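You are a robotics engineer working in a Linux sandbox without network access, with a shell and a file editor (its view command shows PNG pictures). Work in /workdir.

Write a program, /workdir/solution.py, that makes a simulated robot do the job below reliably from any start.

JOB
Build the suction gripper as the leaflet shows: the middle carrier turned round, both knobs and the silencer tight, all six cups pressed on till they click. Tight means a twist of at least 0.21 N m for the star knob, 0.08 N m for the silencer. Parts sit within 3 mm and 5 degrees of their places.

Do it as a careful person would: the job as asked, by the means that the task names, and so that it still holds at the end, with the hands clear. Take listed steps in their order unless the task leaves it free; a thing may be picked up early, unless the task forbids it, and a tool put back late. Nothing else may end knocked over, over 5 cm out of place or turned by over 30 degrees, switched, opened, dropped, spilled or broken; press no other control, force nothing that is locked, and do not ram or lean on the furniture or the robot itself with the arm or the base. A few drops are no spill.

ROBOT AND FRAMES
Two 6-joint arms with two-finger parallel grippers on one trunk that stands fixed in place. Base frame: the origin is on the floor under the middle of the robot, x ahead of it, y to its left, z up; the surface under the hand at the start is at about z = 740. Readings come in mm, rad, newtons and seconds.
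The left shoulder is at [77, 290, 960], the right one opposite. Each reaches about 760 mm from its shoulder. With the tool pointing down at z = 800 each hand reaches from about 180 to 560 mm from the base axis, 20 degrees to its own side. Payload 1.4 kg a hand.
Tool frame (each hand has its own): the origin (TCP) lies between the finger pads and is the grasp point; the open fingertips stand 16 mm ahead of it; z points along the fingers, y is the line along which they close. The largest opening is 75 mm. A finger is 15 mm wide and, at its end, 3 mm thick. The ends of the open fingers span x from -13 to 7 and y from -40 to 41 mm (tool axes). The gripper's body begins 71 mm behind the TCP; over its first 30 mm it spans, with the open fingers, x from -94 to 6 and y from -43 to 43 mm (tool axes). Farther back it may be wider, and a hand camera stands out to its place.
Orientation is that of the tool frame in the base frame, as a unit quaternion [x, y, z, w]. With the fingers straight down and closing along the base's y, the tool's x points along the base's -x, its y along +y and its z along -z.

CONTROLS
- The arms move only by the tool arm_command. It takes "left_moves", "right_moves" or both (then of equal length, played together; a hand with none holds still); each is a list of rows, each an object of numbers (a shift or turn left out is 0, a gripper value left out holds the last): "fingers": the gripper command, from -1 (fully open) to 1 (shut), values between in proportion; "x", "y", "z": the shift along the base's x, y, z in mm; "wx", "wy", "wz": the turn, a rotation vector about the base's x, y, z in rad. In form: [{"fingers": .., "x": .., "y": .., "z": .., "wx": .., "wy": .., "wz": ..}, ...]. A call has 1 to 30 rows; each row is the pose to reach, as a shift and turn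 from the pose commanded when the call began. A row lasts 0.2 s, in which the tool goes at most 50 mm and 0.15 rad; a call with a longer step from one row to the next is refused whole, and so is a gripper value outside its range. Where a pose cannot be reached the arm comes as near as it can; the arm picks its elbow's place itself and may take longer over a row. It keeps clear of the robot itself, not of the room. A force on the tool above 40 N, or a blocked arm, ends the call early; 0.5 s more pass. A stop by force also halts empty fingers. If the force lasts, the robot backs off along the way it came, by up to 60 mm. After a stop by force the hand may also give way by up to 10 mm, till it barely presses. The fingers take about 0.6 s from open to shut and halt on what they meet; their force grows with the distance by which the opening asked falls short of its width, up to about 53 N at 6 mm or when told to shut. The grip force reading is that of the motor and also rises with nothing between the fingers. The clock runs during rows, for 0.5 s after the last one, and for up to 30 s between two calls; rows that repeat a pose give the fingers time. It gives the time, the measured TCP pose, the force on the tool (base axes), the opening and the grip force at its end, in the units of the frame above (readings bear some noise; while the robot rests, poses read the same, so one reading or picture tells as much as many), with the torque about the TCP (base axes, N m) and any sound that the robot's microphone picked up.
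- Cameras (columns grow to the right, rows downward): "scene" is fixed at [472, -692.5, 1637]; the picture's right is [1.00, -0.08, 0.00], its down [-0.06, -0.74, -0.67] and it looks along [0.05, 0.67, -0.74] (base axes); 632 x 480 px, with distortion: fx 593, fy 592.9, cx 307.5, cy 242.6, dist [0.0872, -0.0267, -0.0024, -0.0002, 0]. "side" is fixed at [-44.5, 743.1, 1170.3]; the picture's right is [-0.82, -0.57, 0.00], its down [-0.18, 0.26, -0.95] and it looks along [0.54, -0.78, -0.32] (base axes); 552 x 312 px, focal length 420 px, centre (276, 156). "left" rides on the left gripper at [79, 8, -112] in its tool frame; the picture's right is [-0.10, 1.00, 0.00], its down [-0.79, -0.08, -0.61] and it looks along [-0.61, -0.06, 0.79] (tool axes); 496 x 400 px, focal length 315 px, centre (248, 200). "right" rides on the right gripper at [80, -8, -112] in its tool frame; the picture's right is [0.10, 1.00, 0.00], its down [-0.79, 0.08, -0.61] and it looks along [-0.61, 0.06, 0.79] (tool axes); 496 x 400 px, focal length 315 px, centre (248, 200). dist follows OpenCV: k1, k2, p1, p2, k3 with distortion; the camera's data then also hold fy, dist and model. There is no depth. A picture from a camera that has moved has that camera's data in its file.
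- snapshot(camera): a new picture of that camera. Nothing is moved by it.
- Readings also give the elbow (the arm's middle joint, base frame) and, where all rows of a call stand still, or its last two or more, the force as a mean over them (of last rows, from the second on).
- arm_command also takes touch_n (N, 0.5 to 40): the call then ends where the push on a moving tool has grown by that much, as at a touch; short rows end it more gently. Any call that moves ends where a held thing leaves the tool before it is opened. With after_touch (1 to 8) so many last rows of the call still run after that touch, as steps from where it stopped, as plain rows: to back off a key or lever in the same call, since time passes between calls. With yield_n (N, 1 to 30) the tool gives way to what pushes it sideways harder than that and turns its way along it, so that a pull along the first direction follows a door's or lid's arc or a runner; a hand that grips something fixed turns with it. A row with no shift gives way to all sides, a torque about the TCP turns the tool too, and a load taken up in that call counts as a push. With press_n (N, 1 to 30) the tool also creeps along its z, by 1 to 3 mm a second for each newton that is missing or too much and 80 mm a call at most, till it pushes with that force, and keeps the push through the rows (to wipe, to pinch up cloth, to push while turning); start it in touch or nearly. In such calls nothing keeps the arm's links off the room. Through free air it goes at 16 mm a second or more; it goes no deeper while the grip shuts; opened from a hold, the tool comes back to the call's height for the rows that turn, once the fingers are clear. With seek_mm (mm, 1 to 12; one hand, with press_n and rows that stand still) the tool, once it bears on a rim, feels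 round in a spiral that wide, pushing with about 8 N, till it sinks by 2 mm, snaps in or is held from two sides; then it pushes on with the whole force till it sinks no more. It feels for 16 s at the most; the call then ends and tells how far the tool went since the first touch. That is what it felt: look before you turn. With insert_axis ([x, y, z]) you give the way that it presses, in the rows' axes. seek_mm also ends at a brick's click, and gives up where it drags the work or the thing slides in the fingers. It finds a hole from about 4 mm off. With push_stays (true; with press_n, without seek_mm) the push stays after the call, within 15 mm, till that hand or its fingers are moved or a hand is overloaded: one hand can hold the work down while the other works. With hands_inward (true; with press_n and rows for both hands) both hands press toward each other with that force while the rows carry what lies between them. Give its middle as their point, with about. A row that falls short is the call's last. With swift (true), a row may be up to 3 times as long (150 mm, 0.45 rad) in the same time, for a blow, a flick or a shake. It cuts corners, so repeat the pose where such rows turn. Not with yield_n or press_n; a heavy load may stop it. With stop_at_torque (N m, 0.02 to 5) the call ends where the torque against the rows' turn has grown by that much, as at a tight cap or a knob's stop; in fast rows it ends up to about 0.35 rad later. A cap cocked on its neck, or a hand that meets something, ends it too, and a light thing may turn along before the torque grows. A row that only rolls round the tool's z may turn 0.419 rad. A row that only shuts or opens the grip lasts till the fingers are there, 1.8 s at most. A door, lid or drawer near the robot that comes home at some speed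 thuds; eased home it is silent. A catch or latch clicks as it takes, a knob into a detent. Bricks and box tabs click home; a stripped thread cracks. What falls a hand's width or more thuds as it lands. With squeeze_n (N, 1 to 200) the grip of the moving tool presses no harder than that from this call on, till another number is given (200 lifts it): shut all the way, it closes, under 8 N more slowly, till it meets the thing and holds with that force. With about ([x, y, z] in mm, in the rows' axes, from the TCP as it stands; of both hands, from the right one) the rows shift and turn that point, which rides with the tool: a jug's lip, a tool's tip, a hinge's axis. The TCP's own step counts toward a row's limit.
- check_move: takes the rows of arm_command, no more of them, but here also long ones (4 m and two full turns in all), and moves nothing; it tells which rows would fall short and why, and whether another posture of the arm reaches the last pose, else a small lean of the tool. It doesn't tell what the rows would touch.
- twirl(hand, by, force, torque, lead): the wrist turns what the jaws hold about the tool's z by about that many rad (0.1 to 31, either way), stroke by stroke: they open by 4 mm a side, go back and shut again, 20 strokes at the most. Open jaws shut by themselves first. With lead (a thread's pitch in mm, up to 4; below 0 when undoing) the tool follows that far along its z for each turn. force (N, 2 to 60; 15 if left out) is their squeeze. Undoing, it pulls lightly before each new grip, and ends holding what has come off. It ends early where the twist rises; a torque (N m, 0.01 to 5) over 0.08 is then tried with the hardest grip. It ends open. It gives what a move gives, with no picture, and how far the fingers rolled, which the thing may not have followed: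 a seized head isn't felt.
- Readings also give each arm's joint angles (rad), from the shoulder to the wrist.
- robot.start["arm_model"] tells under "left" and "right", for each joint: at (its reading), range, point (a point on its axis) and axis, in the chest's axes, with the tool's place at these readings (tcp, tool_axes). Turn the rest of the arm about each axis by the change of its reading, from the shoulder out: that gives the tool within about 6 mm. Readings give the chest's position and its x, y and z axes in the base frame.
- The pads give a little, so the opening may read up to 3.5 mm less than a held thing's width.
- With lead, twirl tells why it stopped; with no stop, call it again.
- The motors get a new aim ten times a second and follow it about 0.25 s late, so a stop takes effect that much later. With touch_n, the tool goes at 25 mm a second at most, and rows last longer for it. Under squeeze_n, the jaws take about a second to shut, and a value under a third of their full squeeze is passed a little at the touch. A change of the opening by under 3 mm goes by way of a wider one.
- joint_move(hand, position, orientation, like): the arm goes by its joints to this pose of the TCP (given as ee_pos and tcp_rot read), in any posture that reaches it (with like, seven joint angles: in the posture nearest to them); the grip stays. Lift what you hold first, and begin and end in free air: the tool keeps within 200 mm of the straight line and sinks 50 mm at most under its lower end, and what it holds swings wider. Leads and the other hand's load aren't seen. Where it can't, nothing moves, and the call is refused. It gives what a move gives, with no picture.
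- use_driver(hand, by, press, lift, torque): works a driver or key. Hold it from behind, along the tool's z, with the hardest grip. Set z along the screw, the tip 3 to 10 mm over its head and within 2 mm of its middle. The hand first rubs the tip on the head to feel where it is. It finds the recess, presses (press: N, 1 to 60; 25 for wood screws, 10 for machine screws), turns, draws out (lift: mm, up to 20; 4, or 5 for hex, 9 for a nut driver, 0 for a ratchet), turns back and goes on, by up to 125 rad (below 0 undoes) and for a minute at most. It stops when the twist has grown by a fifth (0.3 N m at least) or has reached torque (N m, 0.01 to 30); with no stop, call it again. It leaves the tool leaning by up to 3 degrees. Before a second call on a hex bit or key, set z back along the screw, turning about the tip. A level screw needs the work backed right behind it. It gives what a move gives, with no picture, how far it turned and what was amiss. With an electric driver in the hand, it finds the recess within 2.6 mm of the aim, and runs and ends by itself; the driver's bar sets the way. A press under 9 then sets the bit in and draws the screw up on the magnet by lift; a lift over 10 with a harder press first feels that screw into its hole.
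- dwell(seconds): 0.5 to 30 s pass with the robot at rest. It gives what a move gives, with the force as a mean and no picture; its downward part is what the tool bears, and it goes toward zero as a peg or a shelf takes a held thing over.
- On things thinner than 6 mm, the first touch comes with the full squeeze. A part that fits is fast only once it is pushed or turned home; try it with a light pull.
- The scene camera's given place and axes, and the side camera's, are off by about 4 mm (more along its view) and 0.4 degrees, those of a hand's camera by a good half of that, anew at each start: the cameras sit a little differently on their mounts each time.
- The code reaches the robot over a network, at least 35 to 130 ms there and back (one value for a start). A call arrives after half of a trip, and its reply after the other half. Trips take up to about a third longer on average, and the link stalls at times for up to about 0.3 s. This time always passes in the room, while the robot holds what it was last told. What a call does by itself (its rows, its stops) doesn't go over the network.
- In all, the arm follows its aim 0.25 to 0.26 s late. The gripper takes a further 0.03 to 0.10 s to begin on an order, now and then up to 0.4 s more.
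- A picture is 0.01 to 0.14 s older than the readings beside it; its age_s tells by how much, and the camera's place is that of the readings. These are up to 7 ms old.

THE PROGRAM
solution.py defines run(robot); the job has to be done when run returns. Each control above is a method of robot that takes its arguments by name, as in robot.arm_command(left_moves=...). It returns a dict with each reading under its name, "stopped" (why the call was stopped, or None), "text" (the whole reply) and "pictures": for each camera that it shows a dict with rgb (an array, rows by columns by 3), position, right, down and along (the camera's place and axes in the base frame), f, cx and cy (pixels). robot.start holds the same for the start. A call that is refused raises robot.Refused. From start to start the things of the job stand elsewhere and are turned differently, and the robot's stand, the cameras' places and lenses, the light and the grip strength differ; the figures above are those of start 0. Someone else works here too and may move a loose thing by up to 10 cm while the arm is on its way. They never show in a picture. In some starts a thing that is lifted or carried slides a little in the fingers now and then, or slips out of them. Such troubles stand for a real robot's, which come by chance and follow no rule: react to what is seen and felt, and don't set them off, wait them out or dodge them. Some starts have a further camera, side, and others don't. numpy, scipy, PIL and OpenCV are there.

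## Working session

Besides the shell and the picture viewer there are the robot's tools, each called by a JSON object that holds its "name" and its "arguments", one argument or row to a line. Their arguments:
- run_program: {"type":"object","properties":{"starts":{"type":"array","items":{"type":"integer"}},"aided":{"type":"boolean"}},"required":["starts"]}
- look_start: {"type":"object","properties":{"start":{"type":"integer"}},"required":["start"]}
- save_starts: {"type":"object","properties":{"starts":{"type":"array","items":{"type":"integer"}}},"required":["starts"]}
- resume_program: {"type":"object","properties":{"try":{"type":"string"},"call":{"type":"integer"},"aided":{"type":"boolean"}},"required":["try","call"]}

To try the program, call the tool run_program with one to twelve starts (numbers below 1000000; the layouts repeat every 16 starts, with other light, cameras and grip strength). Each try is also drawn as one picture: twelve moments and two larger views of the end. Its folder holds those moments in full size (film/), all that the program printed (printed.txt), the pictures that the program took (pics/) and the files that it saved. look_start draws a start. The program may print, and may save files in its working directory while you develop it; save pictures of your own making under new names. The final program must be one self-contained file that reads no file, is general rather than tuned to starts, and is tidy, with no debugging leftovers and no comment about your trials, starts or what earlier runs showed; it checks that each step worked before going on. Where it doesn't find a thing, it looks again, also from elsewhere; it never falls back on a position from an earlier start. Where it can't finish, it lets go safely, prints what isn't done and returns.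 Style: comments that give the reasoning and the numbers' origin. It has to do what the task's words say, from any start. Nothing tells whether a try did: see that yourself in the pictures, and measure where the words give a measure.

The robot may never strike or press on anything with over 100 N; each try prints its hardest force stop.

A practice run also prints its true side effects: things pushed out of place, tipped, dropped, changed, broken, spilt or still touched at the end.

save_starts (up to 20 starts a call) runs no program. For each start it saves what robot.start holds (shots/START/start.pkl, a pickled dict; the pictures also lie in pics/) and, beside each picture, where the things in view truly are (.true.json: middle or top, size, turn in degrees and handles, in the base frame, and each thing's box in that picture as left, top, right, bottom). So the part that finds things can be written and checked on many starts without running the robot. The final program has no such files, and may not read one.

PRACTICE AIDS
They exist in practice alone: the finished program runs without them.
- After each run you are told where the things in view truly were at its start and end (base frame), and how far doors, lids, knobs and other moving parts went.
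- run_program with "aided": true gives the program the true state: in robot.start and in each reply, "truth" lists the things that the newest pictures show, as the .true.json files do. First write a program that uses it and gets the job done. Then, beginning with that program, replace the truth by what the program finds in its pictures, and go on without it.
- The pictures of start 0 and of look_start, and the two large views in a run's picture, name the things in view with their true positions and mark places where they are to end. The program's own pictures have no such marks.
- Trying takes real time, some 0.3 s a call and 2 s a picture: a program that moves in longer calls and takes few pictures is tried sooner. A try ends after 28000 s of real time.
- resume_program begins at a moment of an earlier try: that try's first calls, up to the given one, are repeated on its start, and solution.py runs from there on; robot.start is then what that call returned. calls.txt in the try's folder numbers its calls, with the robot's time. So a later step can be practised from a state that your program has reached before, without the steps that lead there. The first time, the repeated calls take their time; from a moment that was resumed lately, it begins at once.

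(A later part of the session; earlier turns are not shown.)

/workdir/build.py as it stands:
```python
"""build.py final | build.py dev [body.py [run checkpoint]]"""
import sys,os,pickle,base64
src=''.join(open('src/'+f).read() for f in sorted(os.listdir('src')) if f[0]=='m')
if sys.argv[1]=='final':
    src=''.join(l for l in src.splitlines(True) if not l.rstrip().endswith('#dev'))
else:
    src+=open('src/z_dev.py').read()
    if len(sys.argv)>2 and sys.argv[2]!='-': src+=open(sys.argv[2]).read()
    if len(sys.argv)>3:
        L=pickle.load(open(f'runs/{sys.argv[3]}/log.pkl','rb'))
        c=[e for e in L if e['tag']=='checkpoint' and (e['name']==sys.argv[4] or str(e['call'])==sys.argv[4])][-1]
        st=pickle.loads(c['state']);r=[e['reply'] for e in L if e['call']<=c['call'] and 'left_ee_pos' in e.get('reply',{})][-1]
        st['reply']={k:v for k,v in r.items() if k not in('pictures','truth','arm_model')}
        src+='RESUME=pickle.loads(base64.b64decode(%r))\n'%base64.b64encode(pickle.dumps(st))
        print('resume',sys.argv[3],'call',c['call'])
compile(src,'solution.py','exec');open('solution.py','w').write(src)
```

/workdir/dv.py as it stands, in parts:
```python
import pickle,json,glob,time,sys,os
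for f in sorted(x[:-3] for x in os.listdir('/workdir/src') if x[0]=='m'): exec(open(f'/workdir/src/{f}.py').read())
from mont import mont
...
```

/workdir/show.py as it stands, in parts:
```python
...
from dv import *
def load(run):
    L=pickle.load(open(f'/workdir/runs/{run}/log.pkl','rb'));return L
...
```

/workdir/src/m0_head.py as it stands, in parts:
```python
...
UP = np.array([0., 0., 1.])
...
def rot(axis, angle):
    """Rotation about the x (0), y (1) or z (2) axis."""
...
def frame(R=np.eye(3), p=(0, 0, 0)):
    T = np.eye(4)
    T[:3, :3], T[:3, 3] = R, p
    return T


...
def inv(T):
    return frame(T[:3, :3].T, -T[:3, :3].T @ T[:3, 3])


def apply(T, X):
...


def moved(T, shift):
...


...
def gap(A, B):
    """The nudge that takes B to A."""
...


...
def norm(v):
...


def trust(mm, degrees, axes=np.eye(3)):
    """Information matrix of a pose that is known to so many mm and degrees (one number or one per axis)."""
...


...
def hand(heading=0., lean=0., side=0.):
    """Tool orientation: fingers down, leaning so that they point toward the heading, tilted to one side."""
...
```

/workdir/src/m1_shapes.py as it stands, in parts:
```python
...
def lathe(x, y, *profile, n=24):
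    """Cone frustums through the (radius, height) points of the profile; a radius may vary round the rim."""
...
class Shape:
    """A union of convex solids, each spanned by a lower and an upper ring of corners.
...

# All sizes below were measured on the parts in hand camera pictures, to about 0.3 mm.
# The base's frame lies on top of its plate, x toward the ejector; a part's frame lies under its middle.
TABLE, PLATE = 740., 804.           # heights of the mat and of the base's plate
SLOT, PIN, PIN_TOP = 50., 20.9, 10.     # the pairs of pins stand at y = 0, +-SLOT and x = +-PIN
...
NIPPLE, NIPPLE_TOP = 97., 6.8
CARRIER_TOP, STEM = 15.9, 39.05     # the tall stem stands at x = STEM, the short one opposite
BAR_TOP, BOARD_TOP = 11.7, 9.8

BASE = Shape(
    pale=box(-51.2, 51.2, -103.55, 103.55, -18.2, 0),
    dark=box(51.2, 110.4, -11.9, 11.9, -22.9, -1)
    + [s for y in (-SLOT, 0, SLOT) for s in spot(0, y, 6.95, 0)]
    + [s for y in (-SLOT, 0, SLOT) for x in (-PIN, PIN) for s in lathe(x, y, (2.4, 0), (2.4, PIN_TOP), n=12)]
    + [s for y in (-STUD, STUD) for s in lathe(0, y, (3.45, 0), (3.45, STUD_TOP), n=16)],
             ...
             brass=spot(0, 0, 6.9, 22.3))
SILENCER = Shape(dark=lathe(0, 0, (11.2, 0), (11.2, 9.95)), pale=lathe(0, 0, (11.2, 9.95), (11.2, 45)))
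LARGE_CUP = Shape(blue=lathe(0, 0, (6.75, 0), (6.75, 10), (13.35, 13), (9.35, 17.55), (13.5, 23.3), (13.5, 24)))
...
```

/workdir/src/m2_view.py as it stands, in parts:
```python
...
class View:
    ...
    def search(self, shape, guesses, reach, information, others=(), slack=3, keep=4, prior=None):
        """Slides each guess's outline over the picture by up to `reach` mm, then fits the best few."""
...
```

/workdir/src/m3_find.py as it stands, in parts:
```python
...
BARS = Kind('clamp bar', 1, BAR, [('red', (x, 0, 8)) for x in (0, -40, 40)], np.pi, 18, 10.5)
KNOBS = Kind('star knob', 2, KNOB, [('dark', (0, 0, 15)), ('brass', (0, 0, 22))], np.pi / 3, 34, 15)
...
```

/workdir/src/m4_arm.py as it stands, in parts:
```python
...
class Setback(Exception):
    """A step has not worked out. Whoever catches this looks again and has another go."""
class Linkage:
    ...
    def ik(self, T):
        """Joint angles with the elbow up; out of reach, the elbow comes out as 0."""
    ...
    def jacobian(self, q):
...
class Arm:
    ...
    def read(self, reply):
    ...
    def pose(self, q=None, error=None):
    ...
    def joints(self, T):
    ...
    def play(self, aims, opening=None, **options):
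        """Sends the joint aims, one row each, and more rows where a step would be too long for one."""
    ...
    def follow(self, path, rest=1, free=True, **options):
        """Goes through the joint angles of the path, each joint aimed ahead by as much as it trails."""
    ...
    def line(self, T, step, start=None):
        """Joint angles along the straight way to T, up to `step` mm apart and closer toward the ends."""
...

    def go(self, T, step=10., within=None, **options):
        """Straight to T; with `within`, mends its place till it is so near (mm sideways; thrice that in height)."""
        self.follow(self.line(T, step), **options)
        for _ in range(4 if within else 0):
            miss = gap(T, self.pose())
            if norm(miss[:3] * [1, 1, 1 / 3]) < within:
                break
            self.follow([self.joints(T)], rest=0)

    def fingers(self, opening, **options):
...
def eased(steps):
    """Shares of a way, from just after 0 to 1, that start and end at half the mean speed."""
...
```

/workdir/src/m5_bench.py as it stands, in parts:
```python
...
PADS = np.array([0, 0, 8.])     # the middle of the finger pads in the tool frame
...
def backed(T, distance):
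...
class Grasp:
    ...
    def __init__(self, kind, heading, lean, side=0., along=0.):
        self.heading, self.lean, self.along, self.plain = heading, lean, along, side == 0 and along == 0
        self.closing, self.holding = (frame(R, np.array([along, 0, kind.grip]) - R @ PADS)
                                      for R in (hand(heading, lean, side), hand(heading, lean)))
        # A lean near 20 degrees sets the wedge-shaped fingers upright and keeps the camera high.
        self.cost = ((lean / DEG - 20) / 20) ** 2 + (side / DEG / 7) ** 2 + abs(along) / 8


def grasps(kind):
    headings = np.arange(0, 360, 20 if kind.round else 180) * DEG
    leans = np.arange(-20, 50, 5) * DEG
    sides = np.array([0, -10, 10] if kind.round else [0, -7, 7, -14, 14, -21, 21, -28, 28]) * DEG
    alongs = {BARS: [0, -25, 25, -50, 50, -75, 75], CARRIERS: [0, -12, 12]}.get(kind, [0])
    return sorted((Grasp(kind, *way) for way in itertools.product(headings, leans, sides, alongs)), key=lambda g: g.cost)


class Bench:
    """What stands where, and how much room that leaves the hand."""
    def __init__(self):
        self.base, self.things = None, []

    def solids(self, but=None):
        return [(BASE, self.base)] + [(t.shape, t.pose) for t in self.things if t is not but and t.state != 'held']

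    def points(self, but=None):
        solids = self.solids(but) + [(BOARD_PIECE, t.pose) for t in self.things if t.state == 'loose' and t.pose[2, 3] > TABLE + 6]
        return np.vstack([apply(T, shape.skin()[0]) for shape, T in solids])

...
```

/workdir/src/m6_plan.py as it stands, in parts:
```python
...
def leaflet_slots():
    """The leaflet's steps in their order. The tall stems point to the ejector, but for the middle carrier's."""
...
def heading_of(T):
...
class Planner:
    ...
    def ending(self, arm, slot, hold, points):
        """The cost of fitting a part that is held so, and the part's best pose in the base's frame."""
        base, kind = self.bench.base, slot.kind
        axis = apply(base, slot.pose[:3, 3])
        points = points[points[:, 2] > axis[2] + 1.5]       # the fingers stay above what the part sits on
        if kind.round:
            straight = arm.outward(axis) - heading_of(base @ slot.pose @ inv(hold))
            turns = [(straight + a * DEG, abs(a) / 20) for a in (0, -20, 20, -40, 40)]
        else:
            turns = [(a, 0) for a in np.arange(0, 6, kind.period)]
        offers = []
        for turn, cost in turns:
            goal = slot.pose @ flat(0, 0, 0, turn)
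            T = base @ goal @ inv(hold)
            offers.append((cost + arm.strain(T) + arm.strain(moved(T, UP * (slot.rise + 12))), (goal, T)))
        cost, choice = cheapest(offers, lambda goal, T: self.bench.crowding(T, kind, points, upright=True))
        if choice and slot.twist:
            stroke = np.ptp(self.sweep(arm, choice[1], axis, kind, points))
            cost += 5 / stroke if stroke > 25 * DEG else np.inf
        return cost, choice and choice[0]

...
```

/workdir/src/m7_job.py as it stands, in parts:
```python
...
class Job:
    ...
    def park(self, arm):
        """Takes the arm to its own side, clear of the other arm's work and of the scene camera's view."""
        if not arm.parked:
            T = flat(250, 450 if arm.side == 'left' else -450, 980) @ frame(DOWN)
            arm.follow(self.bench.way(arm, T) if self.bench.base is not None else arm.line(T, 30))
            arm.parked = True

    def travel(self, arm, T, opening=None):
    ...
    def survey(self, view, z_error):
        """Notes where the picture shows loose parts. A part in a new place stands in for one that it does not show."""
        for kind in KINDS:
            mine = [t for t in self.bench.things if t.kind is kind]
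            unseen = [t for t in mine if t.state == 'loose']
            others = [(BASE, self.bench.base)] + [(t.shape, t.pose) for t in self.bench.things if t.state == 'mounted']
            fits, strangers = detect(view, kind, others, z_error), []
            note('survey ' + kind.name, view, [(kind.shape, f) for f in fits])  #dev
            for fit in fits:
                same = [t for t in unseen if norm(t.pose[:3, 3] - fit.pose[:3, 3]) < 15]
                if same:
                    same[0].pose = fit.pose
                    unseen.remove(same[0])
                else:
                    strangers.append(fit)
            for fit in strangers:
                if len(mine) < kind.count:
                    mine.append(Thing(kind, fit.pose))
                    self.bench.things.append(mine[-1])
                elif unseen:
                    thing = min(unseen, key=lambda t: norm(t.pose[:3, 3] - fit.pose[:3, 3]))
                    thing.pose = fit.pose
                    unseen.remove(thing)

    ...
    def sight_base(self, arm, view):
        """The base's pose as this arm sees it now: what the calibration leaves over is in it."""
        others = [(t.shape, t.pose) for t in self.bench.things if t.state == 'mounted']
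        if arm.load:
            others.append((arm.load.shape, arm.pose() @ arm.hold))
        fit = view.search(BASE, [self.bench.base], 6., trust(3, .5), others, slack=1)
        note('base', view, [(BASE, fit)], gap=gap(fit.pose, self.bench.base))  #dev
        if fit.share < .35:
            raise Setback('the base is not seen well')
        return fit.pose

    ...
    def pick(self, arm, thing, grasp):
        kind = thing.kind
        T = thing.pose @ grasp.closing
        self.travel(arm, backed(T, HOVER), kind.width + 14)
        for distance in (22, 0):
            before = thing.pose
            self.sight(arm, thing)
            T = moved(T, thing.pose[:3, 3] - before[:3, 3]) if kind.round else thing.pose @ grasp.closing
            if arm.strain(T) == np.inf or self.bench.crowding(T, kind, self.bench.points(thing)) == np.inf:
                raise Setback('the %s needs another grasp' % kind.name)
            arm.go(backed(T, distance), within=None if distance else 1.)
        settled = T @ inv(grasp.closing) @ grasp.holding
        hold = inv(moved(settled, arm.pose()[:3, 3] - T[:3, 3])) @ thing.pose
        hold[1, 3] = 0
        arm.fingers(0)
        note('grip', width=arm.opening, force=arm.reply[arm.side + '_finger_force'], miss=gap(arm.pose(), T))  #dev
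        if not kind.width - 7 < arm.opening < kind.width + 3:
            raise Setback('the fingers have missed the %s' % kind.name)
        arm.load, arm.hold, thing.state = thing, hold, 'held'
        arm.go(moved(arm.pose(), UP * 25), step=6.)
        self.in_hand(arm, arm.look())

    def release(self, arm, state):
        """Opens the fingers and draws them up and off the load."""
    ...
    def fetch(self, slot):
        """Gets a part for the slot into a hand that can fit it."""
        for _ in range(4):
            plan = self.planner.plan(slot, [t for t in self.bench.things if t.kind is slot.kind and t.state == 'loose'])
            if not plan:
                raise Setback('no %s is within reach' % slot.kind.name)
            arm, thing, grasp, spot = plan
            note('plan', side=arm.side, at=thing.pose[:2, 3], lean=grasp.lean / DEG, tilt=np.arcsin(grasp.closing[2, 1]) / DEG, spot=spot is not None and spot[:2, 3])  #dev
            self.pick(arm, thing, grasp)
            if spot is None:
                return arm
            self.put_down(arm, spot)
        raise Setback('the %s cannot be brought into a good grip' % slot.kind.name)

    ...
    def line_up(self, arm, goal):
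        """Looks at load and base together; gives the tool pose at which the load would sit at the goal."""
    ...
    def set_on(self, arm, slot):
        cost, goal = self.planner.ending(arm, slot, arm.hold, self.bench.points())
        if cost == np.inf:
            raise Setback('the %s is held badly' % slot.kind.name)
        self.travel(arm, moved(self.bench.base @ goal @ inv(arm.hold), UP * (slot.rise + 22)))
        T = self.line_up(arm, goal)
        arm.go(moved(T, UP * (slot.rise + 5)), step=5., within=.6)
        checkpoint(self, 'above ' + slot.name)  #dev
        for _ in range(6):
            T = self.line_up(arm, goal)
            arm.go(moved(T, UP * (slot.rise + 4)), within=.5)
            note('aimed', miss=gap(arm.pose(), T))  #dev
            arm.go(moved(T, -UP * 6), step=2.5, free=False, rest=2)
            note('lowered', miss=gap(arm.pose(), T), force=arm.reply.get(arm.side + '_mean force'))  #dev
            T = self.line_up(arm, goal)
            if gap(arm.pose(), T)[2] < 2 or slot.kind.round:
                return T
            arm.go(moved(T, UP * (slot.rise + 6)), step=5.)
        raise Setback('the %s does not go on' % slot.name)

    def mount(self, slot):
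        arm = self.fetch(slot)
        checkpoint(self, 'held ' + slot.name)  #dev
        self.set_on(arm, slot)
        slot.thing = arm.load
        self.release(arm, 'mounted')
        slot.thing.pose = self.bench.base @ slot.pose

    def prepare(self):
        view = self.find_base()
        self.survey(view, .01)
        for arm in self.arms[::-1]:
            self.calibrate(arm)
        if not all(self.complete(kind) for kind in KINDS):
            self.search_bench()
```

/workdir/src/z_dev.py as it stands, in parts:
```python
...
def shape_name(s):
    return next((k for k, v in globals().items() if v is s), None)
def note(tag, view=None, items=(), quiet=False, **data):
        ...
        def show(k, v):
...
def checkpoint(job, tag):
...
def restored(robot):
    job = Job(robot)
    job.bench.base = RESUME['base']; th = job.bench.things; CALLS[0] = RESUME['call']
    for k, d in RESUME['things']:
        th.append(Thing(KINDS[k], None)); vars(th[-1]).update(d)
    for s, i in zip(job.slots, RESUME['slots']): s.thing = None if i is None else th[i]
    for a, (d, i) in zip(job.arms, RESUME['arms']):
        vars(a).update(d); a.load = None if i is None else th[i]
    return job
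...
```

View /workdir/v/a.png

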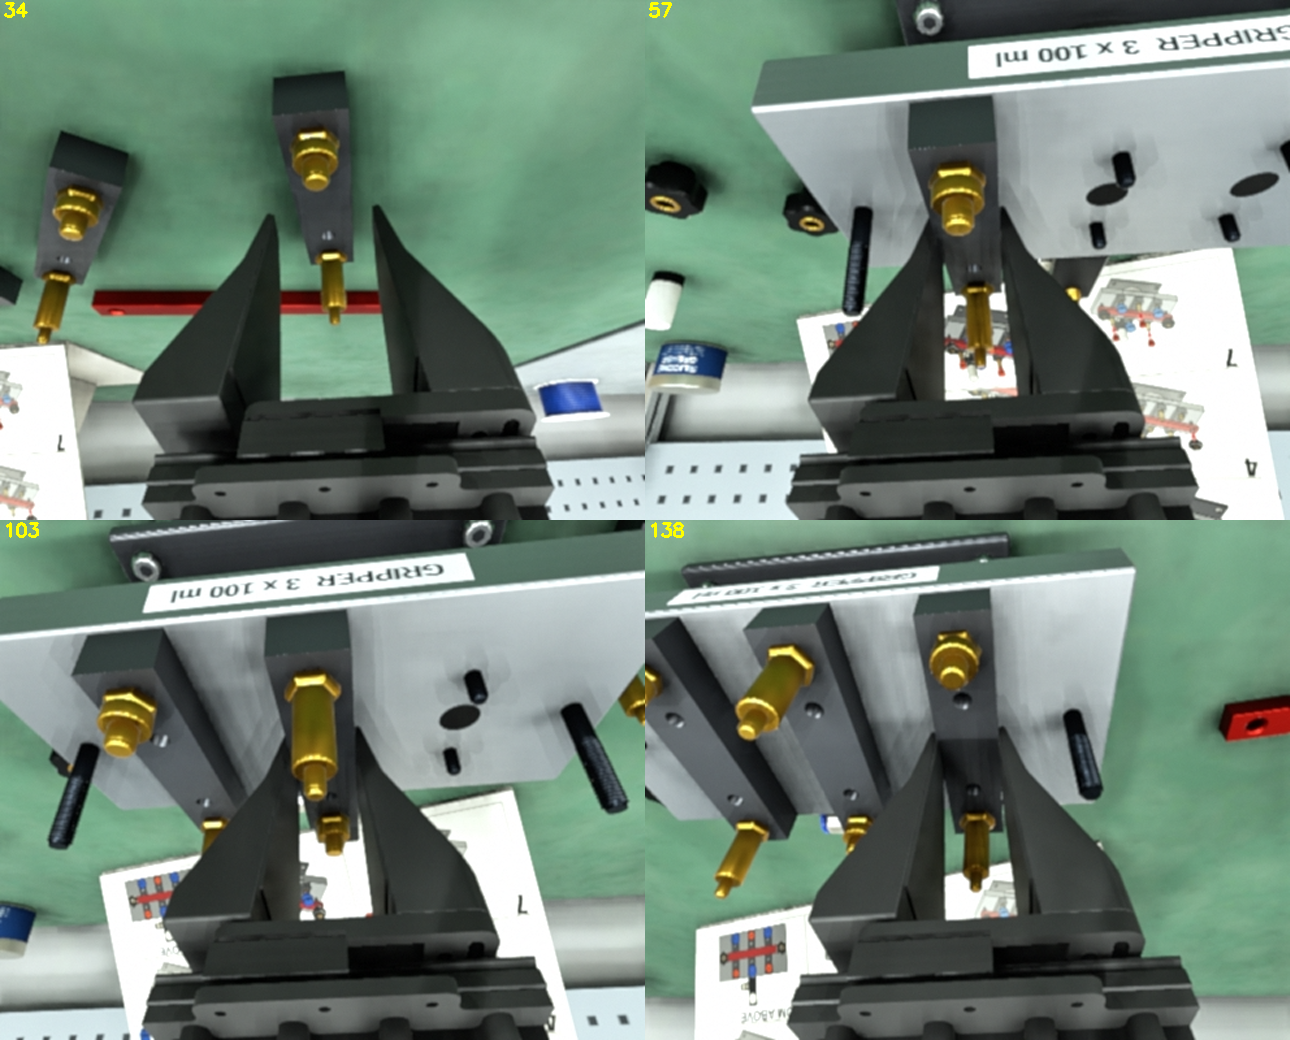

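```bash
cd /workdir; python3 - <<'E'
def sub(f,a,b):
    s=open('/workdir/src/'+f).read();assert a in s,(f,a);open('/workdir/src/'+f,'w').write(s.replace(a,b))
sub('m1_shapes.py','TABLE, PLATE = 740., 804.','TABLE, PLATE = 740., 800.')
sub('m1_shapes.py','CARRIER_TOP, STEM = 15.9, 39.05','CARRIER_TOP, STEM = 16., 39.05')
sub('m1_shapes.py','BAR_TOP, BOARD_TOP = 11.7, 9.8','BAR_TOP, BOARD_TOP = 11.9, 10.')
sub('m1_shapes.py','''

# All sizes below''','''

def joined(*parts):
    """One shape made of several, each given with its pose."""
    coloured = {}
    for shape, T in parts:
        for (lo, hi), colour in zip(shape.solids, shape.colours):
            coloured.setdefault(colour, []).append((apply(T, lo), apply(T, hi)))
    return Shape(**coloured)


# All sizes below''')
sub('m1_shapes.py','''SILENCER = Shape(''','''ANY_KNOB = Shape(unseen=lathe(0, 0, (9.6, 0), (9.6, 8.4), (17, 8.4), (17, 22.3)))      # turned nobody knows how
SILENCER = Shape(''')
sub('m5_bench.py','''        self.base, self.things = None, []

    def solids(self, but=None):
        return [(BASE, self.base)] + [(t.shape, t.pose) for t in self.things if t is not but and t.state != 'held']
''','''        self.base, self.assembly, self.things = None, BASE, []

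    def loose(self, kind=None):
        return [t for t in self.things if t.state == 'loose' and kind in (None, t.kind)]

    def add(self, slot):
        self.assembly = joined((self.assembly, np.eye(4)), (ANY_KNOB if slot.kind is KNOBS else slot.kind.shape, slot.pose))

    def solids(self, but=None):
        return [(self.assembly, self.base)] + [(t.shape, t.pose) for t in self.loose() if t is not but]
''')
sub('m5_bench.py',"for t in self.things if t.state == 'loose' and t.pose[2, 3] > TABLE + 6]","for t in self.loose() if t.pose[2, 3] > TABLE + 6]")
sub('m5_bench.py','''        self.closing, self.holding = (frame(R, np.array([along, 0, kind.grip]) - R @ PADS)
                                      for R in (hand(heading, lean, side), hand(heading, lean)))''','''        # Only a bar that is held 25 mm short of its middle shows its near hole to the camera.
        point = rot(2, heading) @ [along - 25 * (kind is BARS), 0, kind.grip]
        self.closing, self.holding = (frame(R, point - R @ PADS) for R in (hand(heading, lean, side), hand(heading, lean)))''')
sub('m5_bench.py',"BARS: [0, -25, 25, -50, 50, -75, 75]","BARS: [0, -20, 25, -45, 50, 75, 95]")
sub('m6_plan.py','''        points = points[points''','''        if kind is BARS and (inv(hold) @ np.r_[PADS, 1])[0] * np.cos(heading_of(inv(hold))) > -12:
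            return np.inf, None     # neither hole would show
        points = points[points''')
sub('m4_arm.py','''    def go(self, T, step=10., within=None, **options):
        """Straight to T; with `within`, mends its place till it is so near (mm sideways; thrice that in height)."""
        self.follow(self.line(T, step), **options)
        for _ in range(4 if within else 0):
            miss = gap(T, self.pose())
            if norm(miss[:3] * [1, 1, 1 / 3]) < within:
                break
            self.follow([self.joints(T)], rest=0)
''','''    def go(self, T, step=10., **options):
        self.follow(self.line(T, step), **options)

    def arc_to(self, T, point):
        """The turns of the shoulder and the three wrist joints that bring a point of the tool to its place at T."""
        J, here = self.links.jacobian(self.q + self.error[:6]), self.pose()
        J[:3] += np.cross(J[3:].T, here[:3, :3] @ point).T
        step = np.zeros(6)
        step[[1, 3, 4, 5]] = np.linalg.solve(J[np.ix_([0, 1, 2, 5], [1, 3, 4, 5])],
                                             np.r_[apply(T, point) - apply(here, point), gap(T, here)[5]])
        return step

    def trim(self, T, point, roll):
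        """Lines the tool up so that the shoulder alone will take it to T.

        With all joints at work the hand lands 1 to 2 mm off, since they jerk each other out of their friction.
        The light wrist joints alone place it to about 0.4 mm.
        """
        way = np.zeros(6)
        for _ in range(8):
            step = self.arc_to(T, point)
            note('trim', step=step * 1e3, lag=(self.aim - self.q - self.bias) * 1e3, quiet=True)  #dev
            moves = abs(step) > [1, 1, 1, .0018, .0022, .005 if roll else 1]
            if not moves.any():
                break
            again = self.aim + step + .1 * self.FRICTION * way
            afresh = self.q + self.bias + step + .7 * self.FRICTION * np.sign(step)
            aim = np.where(moves, np.where(np.sign(step) == way, again, afresh), self.aim)
            way = np.where(moves, np.sign(step), way)
            self.play([(self.aim + aim) / 2, aim])

    def dip(self, T, point, beyond):
        """Lowers the tool by the shoulder alone to T and so many mm beyond; gives how far beyond it has got."""
        lever = norm(self.pose()[:2, 3] - self.links.foot[:2])
        turn = self.arc_to(T, point)[1] + beyond / lever
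        self.follow([self.q + [0, s * turn, 0, 0, 0, 0] for s in eased(turn * lever / 2.5)], free=False)
        return (apply(T, point) - apply(self.pose(), point))[2]
''')
sub('m7_job.py','''            arm.follow(self.bench.way(arm, T) if self.bench.base is not None else arm.line(T, 30))
''','''            if self.bench.base is not None:
                arm.follow(self.bench.way(arm, T))
            else:
                arm.read(self.robot.joint_move(hand=arm.side, position=T[:3, 3].tolist(), orientation=[0, 1, 0, 0]))
                arm.aim = arm.links.ik(T)
                note('synced', lag=(arm.aim - arm.q) * 1e3)  #dev
''')
sub('m7_job.py',"others = [(BASE, self.bench.base)] + [(t.shape, t.pose) for t in self.bench.things if t.state == 'mounted']","others = [(self.bench.assembly, self.bench.base)]")
sub('m7_job.py','''        others = [(t.shape, t.pose) for t in self.bench.things if t.state == 'mounted']
        if arm.load:
            others.append((arm.load.shape, arm.pose() @ arm.hold))
        fit = view.search(BASE, [self.bench.base], 6., trust(3, .5), others, slack=1)
        note('base', view, [(BASE, fit)], gap=gap(fit.pose, self.bench.base))  #dev''','''        others = [(arm.load.shape, arm.pose() @ arm.hold)] if arm.load else []
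        fit = view.search(self.bench.assembly, [self.bench.base], 6., trust(3, .5), others, slack=1)
        note('base', view, [(self.bench.assembly, fit)], gap=gap(fit.pose, self.bench.base))  #dev''')
sub('m7_job.py',"arm.go(backed(T, distance), within=None if distance else 1.)","arm.go(backed(T, distance))")
sub('m7_job.py',"[t for t in self.bench.things if t.kind is slot.kind and t.state == 'loose']","self.bench.loose(slot.kind)")
s=open('/workdir/src/m7_job.py').read()
a=s.index("        self.travel(arm, moved(self.bench.base @ goal @ inv(arm.hold)");b=s.index("    def prepare")
s=s[:a]+'''        self.travel(arm, moved(self.bench.base @ goal @ inv(arm.hold), UP * (slot.rise + 22)))
        checkpoint(self, 'above ' + slot.name)  #dev
        T = self.line_up(arm, goal)
        for _ in range(8):
            q = arm.joints(moved(T, UP * slot.rise))
            arm.go(arm.pose(q - [0, .012, 0, 0, 0, 0]), step=4.)
            T = self.line_up(arm, goal)
            touching, tip = moved(T, UP * slot.rise), arm.hold[:3, 3]
            arm.trim(touching, tip, not slot.kind.round)
            note('aimed', step=arm.arc_to(touching, tip) * 1e3)  #dev
            depth = arm.dip(touching, tip, 8.)
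            note('dipped', depth=depth, miss=gap(arm.pose() @ arm.hold, touching @ arm.hold), force=arm.reply.get(arm.side + '_mean force'))  #dev
            if slot.kind.round:
                self.line_up(arm, goal)
                return T
            if depth > 3:
                arm.go(moved(T, -UP * 7), step=3., free=False, rest=2)
                note('lowered', miss=gap(arm.pose(), T), force=arm.reply.get(arm.side + '_mean force'))  #dev
                T = self.line_up(arm, goal)
                if gap(arm.pose(), T)[2] < 2:
                    return T
            arm.go(moved(T, UP * (slot.rise + 12)), step=5.)
        raise Setback('the %s does not go on' % slot.name)

    def mount(self, slot):
        arm = self.fetch(slot)
        self.set_on(arm, slot)
        slot.thing = arm.load
        self.release(arm, 'mounted')
        self.bench.add(slot)

'''+s[b:]
open('/workdir/src/m7_job.py','w').write(s)
sub('z_dev.py',"    for a, (d, i) in zip(job.arms","    for s in job.slots:\n        if s.thing: job.bench.add(s)\n    for a, (d, i) in zip(job.arms")
sub('z_dev.py',"    return next((k for k, v in globals().items() if v is s), None)","    return next((k for k, v in globals().items() if v is s), 'ASSEMBLY%d' % len(s.solids) if len(s.solids) > 20 else None)")
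s=open('/workdir/show.py').read()
s=s.replace("def load(run):","""_b=Bench()
for _s in leaflet_slots(): _b.add(_s);globals()['ASSEMBLY%d'%len(_b.assembly.solids)]=_b.assembly
def load(run):""")
open('/workdir/show.py','w').write(s)
E
cat > b1.py <<'E'
def body(robot):
    job=Job(robot);job.prepare();checkpoint(job,'prepared')
    for slot in job.slots[:4]:
        job.mount(slot);checkpoint(job,'done '+slot.name)
    slot=job.slots[4];arm=job.fetch(slot);T=job.set_on(arm,slot);checkpoint(job,'on '+slot.name)
E
python3 build.py dev b1.py
```

```text
(no output)
```

{"name": "run_program", "arguments": {
  "starts": [0,2,9],
  "aided": true
}}

```text
start 0: the program ran to its end; ended at 366 s after 192 calls; force stops 0; side effects: none; picture: runs/008_start0/film.png
truly, at the start (base frame, mm): cup carrier middle [486.0, 157.0, 766.0], turned 10.0 degrees; cup carrier middle [448.0, 229.0, 766.0], turned -22.0 degrees; cup carrier middle [408.0, 332.0, 766.0], turned 17.0 degrees; clamp bar middle [540.0, 316.0, 746.0], turned -83.0 degrees; large suction cup middle [442.0, -176.0, 762.0], turned -92.0 degrees; small suction cup middle [394.0, -174.0, 759.0], turned -92.0 degrees; large suction cup middle [440.0, -221.0, 762.0], turned -92.0 degrees; small suction cup middle [392.0, -219.0, 759.0], turned -92.0 degrees; large suction cup middle [439.0, -266.0, 762.0], turned -92.0 degrees; small suction cup middle [391.0, -264.0, 759.0], turned -92.0 degrees; star knob middle [539.0, -184.0, 751.0], turned -99.0 degrees; star knob middle [568.0, -117.0, 751.0], turned -106.0 degrees; silencer middle [671.0, -294.0, 762.0], turned -81.0 degrees; peg board middle [416.0, -220.0, 748.0], turned -92.0 degrees
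truly, at the end (base frame, mm): cup carrier middle [500.0, 80.0, 826.0], turned 0.0 degrees; cup carrier middle [500.0, -21.0, 826.0], turned 0.0 degrees; cup carrier middle [500.0, 30.0, 826.0], turned 180.0 degrees; clamp bar middle [501.0, 30.0, 822.0], turned 90.0 degrees; large suction cup middle [442.0, -176.0, 762.0], turned -92.0 degrees; small suction cup middle [394.0, -174.0, 759.0], turned -92.0 degrees; large suction cup middle [440.0, -221.0, 762.0], turned -92.0 degrees; small suction cup middle [392.0, -219.0, 759.0], turned -92.0 degrees; large suction cup middle [439.0, -266.0, 762.0], turned -92.0 degrees; small suction cup middle [391.0, -264.0, 759.0], turned -92.0 degrees; star knob middle [534.0, -170.0, 751.0], turned -71.0 degrees; star knob middle [568.0, -117.0, 751.0], turned -106.0 degrees; silencer middle [671.0, -294.0, 762.0], turned -81.0 degrees; peg board middle [416.0, -220.0, 748.0], turned -92.0 degrees; gripper leaflet middle [817.0, -8.0, 873.0], turned -72.0 degrees; silicone grease tin middle [905.0, -440.0, 770.0], turned -104.0 degrees
Traceback (most recent call last):
  File "solution.py", line 1286, in run
    try: body(Spy(robot))
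         ~~~~^^^^^^^^^^^^
  File "solution.py", line 1296, in body
    slot=job.slots[4];arm=job.fetch(slot);T=job.set_on(arm,slot);checkpoint(job,'on '+slot.name)
                          ~~~~~~~~~^^^^^^
  File "solution.py", line 1159, in fetch
    self.pick(arm, thing, grasp)
    ~~~~~~~~~^^^^^^^^^^^^^^^^^^^
  File "solution.py", line 1126, in pick
    raise Setback('the fingers have missed the %s' % kind.name)
<run_path>.Setback: the fingers have missed the star knob

calls 192 real 374 s

start 2: the program ran to its end; ended at 269 s after 156 calls; force stops 0; side effects: none; picture: runs/008_start2/film.png
truly, at the start (base frame, mm): cup carrier middle [369.0, 161.0, 766.0], turned -4.0 degrees; cup carrier middle [377.0, 264.0, 766.0], turned 23.0 degrees; cup carrier middle [462.0, 339.0, 766.0], turned 9.0 degrees; clamp bar middle [568.0, 270.0, 746.0], turned -98.0 degrees; large suction cup middle [376.0, -93.0, 762.0], turned -56.0 degrees; small suction cup middle [336.0, -120.0, 759.0], turned -56.0 degrees; large suction cup middle [401.0, -130.0, 762.0], turned -56.0 degrees; small suction cup middle [361.0, -157.0, 759.0], turned -56.0 degrees; large suction cup middle [426.0, -167.0, 762.0], turned -56.0 degrees; small suction cup middle [387.0, -194.0, 759.0], turned -56.0 degrees; star knob middle [620.0, -96.0, 751.0], turned -121.0 degrees; star knob middle [696.0, -215.0, 751.0], turned -51.0 degrees; silencer middle [700.0, -292.0, 762.0], turned -113.0 degrees; peg board middle [381.0, -144.0, 748.0], turned -56.0 degrees
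truly, at the end (base frame, mm): cup carrier middle [500.0, 30.0, 826.0], turned 0.0 degrees; cup carrier middle [500.0, -21.0, 826.0], turned 0.0 degrees; cup carrier middle [500.0, 80.0, 826.0], turned 0.0 degrees; clamp bar middle [497.0, 308.0, 746.0], turned -95.0 degrees; large suction cup middle [376.0, -93.0, 762.0], turned -56.0 degrees; small suction cup middle [336.0, -120.0, 759.0], turned -56.0 degrees; large suction cup middle [401.0, -130.0, 762.0], turned -56.0 degrees; small suction cup middle [361.0, -157.0, 759.0], turned -56.0 degrees; large suction cup middle [426.0, -167.0, 762.0], turned -56.0 degrees; small suction cup middle [387.0, -194.0, 759.0], turned -56.0 degrees; star knob middle [620.0, -96.0, 751.0], turned -121.0 degrees; star knob middle [696.0, -215.0, 751.0], turned -51.0 degrees; silencer middle [700.0, -292.0, 762.0], turned -113.0 degrees; gripper leaflet middle [848.0, 99.0, 873.0], turned -108.0 degrees; peg board middle [381.0, -144.0, 748.0], turned -56.0 degrees
Traceback (most recent call last):
  File "solution.py", line 1286, in run
    try: body(Spy(robot))
         ~~~~^^^^^^^^^^^^
  File "solution.py", line 1295, in body
    job.mount(slot);checkpoint(job,'done '+slot.name)
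    ~~~~~~~~~^^^^^^
  File "solution.py", line 1206, in mount
    arm = self.fetch(slot)
  File "solution.py", line 1159, in fetch
    self.pick(arm, thing, grasp)
    ~~~~~~~~~^^^^^^^^^^^^^^^^^^^
  File "solution.py", line 1115, in pick
    self.sight(arm, thing)
    ~~~~~~~~~~^^^^^^^^^^^^
  File "solution.py", line 1079, in sight
    raise Setback('the %s is not where it was' % thing.kind.name)
<run_path>.Setback: the clamp bar is not where it was

calls 156 real 280 s

start 9: the program ran to its end; ended at 379 s after 205 calls; force stops 0; side effects: grip knob is still touched; picture: runs/008_start9/film.png
truly, at the start (base frame, mm): cup carrier middle [359.0, 170.0, 766.0], turned -35.0 degrees; cup carrier middle [419.0, 284.0, 766.0], turned -1.0 degrees; cup carrier middle [521.0, 210.0, 766.0], turned 26.0 degrees; clamp bar middle [666.0, 213.0, 746.0], turned -78.0 degrees; large suction cup middle [498.0, -164.0, 762.0], turned -120.0 degrees; small suction cup middle [457.0, -140.0, 759.0], turned -120.0 degrees; large suction cup middle [475.0, -203.0, 762.0], turned -120.0 degrees; small suction cup middle [434.0, -179.0, 759.0], turned -120.0 degrees; large suction cup middle [453.0, -242.0, 762.0], turned -120.0 degrees; small suction cup middle [411.0, -218.0, 759.0], turned -120.0 degrees; star knob middle [583.0, -87.0, 751.0], turned -75.0 degrees; star knob middle [586.0, -219.0, 751.0], turned -57.0 degrees; silencer middle [611.0, -164.0, 762.0], turned -125.0 degrees; peg board middle [455.0, -191.0, 748.0], turned -120.0 degrees
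truly, at the end (base frame, mm): cup carrier middle [500.0, 30.0, 826.0], turned -180.0 degrees; cup carrier middle [500.0, -21.0, 826.0], turned 0.0 degrees; cup carrier middle [500.0, 80.0, 826.0], turned 1.0 degrees; clamp bar middle [500.0, 29.0, 822.0], turned -90.0 degrees; large suction cup middle [498.0, -164.0, 762.0], turned -120.0 degrees; small suction cup middle [457.0, -140.0, 759.0], turned -120.0 degrees; large suction cup middle [475.0, -203.0, 762.0], turned -120.0 degrees; small suction cup middle [434.0, -179.0, 759.0], turned -120.0 degrees; large suction cup middle [453.0, -242.0, 762.0], turned -120.0 degrees; small suction cup middle [411.0, -218.0, 759.0], turned -120.0 degrees; star knob middle [583.0, -87.0, 751.0], turned -75.0 degrees; star knob middle [497.0, -61.0, 852.0], turned -1.0 degrees; silencer middle [611.0, -164.0, 762.0], turned -125.0 degrees; peg board middle [455.0, -191.0, 748.0], turned -120.0 degrees; gripper leaflet middle [821.0, -14.0, 873.0], turned -92.0 degrees
calls 205 real 379 s
```

```bash
cd /workdir; ls; wc -l src/*.py; cat build.py; cat b1.py; cat src/z_dev.py
```

```text
a1.py
a2.py
a3.py
a4.py
b1.py
ba0.py
base0.py
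bfit.pkl
body.py
body2.py
build.py
c1.py
c2.py
c3.py
d1.py
d2.py
d3.py
dv.py
geo.json
geo.py
k1.pkl
k1.py
k2.py
k3.py
k4.py
k5.py
k6.pkl
k6.py
k7.py
kdata.pkl
kin.py
mont.py
p1.py
p2.py
p3.py
pfit.pkl
pics
runs
s1.py
s2.py
s3.py
shots
show.py
solution.py
src
start0
t1.py
t2.py
t3.py
t4.py
t5.py
t6.py
t7.py
t8.py
t9.py
v
vis.py
zoom.py
   43 src/a_kin.py
   91 src/m0_head.py
  174 src/m1_shapes.py
  183 src/m2_view.py
   58 src/m3_find.py
  218 src/m4_arm.py
   98 src/m5_bench.py
  143 src/m6_plan.py
  253 src/m7_job.py
   45 src/x_arm.py
   73 src/z_dev.py
 1379 total
"""build.py final | build.py dev [body.py [run checkpoint]]"""
import sys,os,pickle,base64
src=''.join(open('src/'+f).read() for f in sorted(os.listdir('src')) if f[0]=='m')
if sys.argv[1]=='final':
    src=''.join(l for l in src.splitlines(True) if not l.rstrip().endswith('#dev'))
else:
    src+=open('src/z_dev.py').read()
    if len(sys.argv)>2 and sys.argv[2]!='-': src+=open(sys.argv[2]).read()
    if len(sys.argv)>3:
        L=pickle.load(open(f'runs/{sys.argv[3]}/log.pkl','rb'))
        c=[e for e in L if e['tag']=='checkpoint' and (e['name']==sys.argv[4] or str(e['call'])==sys.argv[4])][-1]
        st=pickle.loads(c['state']);r=[e['reply'] for e in L if e['call']<=c['call'] and 'left_ee_pos' in e.get('reply',{})][-1]
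        st['reply']={k:v for k,v in r.items() if k not in('pictures','truth','arm_model')}
        src+='RESUME=pickle.loads(base64.b64decode(%r))\n'%base64.b64encode(pickle.dumps(st))
        print('resume',sys.argv[3],'call',c['call'])
compile(src,'solution.py','exec');open('solution.py','w').write(src)
def body(robot):
    job=Job(robot);job.prepare();checkpoint(job,'prepared')
    for slot in job.slots[:4]:
        job.mount(slot);checkpoint(job,'done '+slot.name)
    slot=job.slots[4];arm=job.fetch(slot);T=job.set_on(arm,slot);checkpoint(job,'on '+slot.name)


# ---------------------------------------------------------------- dev harness
import pickle, base64, time, traceback
np.set_printoptions(precision=1, suppress=True, linewidth=200)
LOG, CALLS, T0 = [], [0], time.time()
RESUME = None
def shape_name(s):
    return next((k for k, v in globals().items() if v is s), 'ASSEMBLY%d' % len(s.solids) if len(s.solids) > 20 else None)
def note(tag, view=None, items=(), quiet=False, **data):
    e = dict(tag=tag, call=CALLS[0], **data)
    if view is not None:
        e.update(pic=view.call, pose=view.pose, cover=[(shape_name(s) or LAST_OPENING[0], T) for s, T in view.cover],
                 items=[(shape_name(s), f.pose, f.share, f.hits, f.score) for s, f in items])
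    LOG.append(e)
    if not quiet:
        def show(k, v):
            if isinstance(v, np.ndarray) and v.shape == (6,) and k in ('gap', 'miss', 'off'): return str(v * [1, 1, 1, 57.3, 57.3, 57.3])
            return '%.2f' % v if isinstance(v, float) else str(np.array(v) if isinstance(v, list) else v)
        LINES.append('%d %s %s %s' % (CALLS[0], tag, ' '.join('(%.2f %d %.2f)' % (f.share, f.hits, f.score) for _, f in items), ' '.join(k + '=' + show(k, v) for k, v in data.items())))
LINES, LAST_OPENING = [], [75]
_init = View.__init__
def _view_init(self, picture, *a, **k):
    _init(self, picture, *a, **k); self.call = picture.get('call')
View.__init__ = _view_init
class Spy:
    def __init__(self, robot):
        self.robot, self.Refused, self.start = robot, robot.Refused, dict(robot.start)
        if RESUME: self.start.update(RESUME['start'])
        LOG.append(dict(tag='start', call=0, reply={k: v for k, v in self.start.items() if k != 'pictures'}))
    def __getattr__(self, name):
        def call(**kw):
            CALLS[0] += 1
            o = getattr(self.robot, name)(**kw)
            for c, p in o.get('pictures', {}).items():
                p['call'] = (CALLS[0], c)
            for s in ('left', 'right'):
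                if s + '_moves' in kw: LAST_OPENING[0] = o[s + '_gripper_width']
            r = dict(o); r['pictures'] = {c: {k: (cv2.imencode('.png', v)[1] if k == 'rgb' else v) for k, v in p.items()} for c, p in o.get('pictures', {}).items()}
            LOG.append(dict(tag='call', call=CALLS[0], name=name, kw=kw, reply=r))
            extra = [l for l in o.get('text', '').split('\n') if l and not l.startswith(('left_', 'right_', 'chest', 'clock')) and 'allow a turn' not in l]
            if name != 'snapshot' and (extra or o.get('stopped')): LINES.append('%d   >> %s | %s' % (CALLS[0], o.get('stopped'), ' | '.join(extra)))
            return o
        return call
def checkpoint(job, tag):
    th = job.bench.things
    def plain(o, skip): return {k: v for k, v in vars(o).items() if k not in skip}
    state = dict(start={k: job.robot.start[k] for k in ('arm_model', 'chest position')}, base=job.bench.base, call=CALLS[0],
                 things=[(KINDS.index(t.kind), plain(t, ('kind', 'shape'))) for t in th],
                 slots=[th.index(s.thing) if s.thing else None for s in job.slots],
                 arms=[(plain(a, ('robot', 'links', 'load', 'reply')), th.index(a.load) if a.load else None) for a in job.arms])
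    LOG.append(dict(tag='checkpoint', name=tag, call=CALLS[0], state=pickle.dumps(state)))
    LINES.append('%d == %s  (%.0f s)' % (CALLS[0], tag, time.time() - T0))
def restored(robot):
    job = Job(robot)
    job.bench.base = RESUME['base']; th = job.bench.things; CALLS[0] = RESUME['call']
    for k, d in RESUME['things']:
        th.append(Thing(KINDS[k], None)); vars(th[-1]).update(d)
    for s, i in zip(job.slots, RESUME['slots']): s.thing = None if i is None else th[i]
    for s in job.slots:
        if s.thing: job.bench.add(s)
    for a, (d, i) in zip(job.arms, RESUME['arms']):
        vars(a).update(d); a.load = None if i is None else th[i]
    return job
_run = globals().get('run')
def run(robot):
    if RESUME and 'left_ee_pos' not in robot.start: robot.start.update(RESUME['reply'])
    try: body(Spy(robot))
    except Exception: LINES.append(traceback.format_exc()); print(LINES[-1][-900:])
    finally:
        pickle.dump(LOG, open('log.pkl', 'wb')); open('lines.txt', 'w').write('\n'.join(LINES) + '\n')
        print('calls', CALLS[0], 'real %.0f s' % (time.time() - T0))
def body(robot): _run(robot)
```

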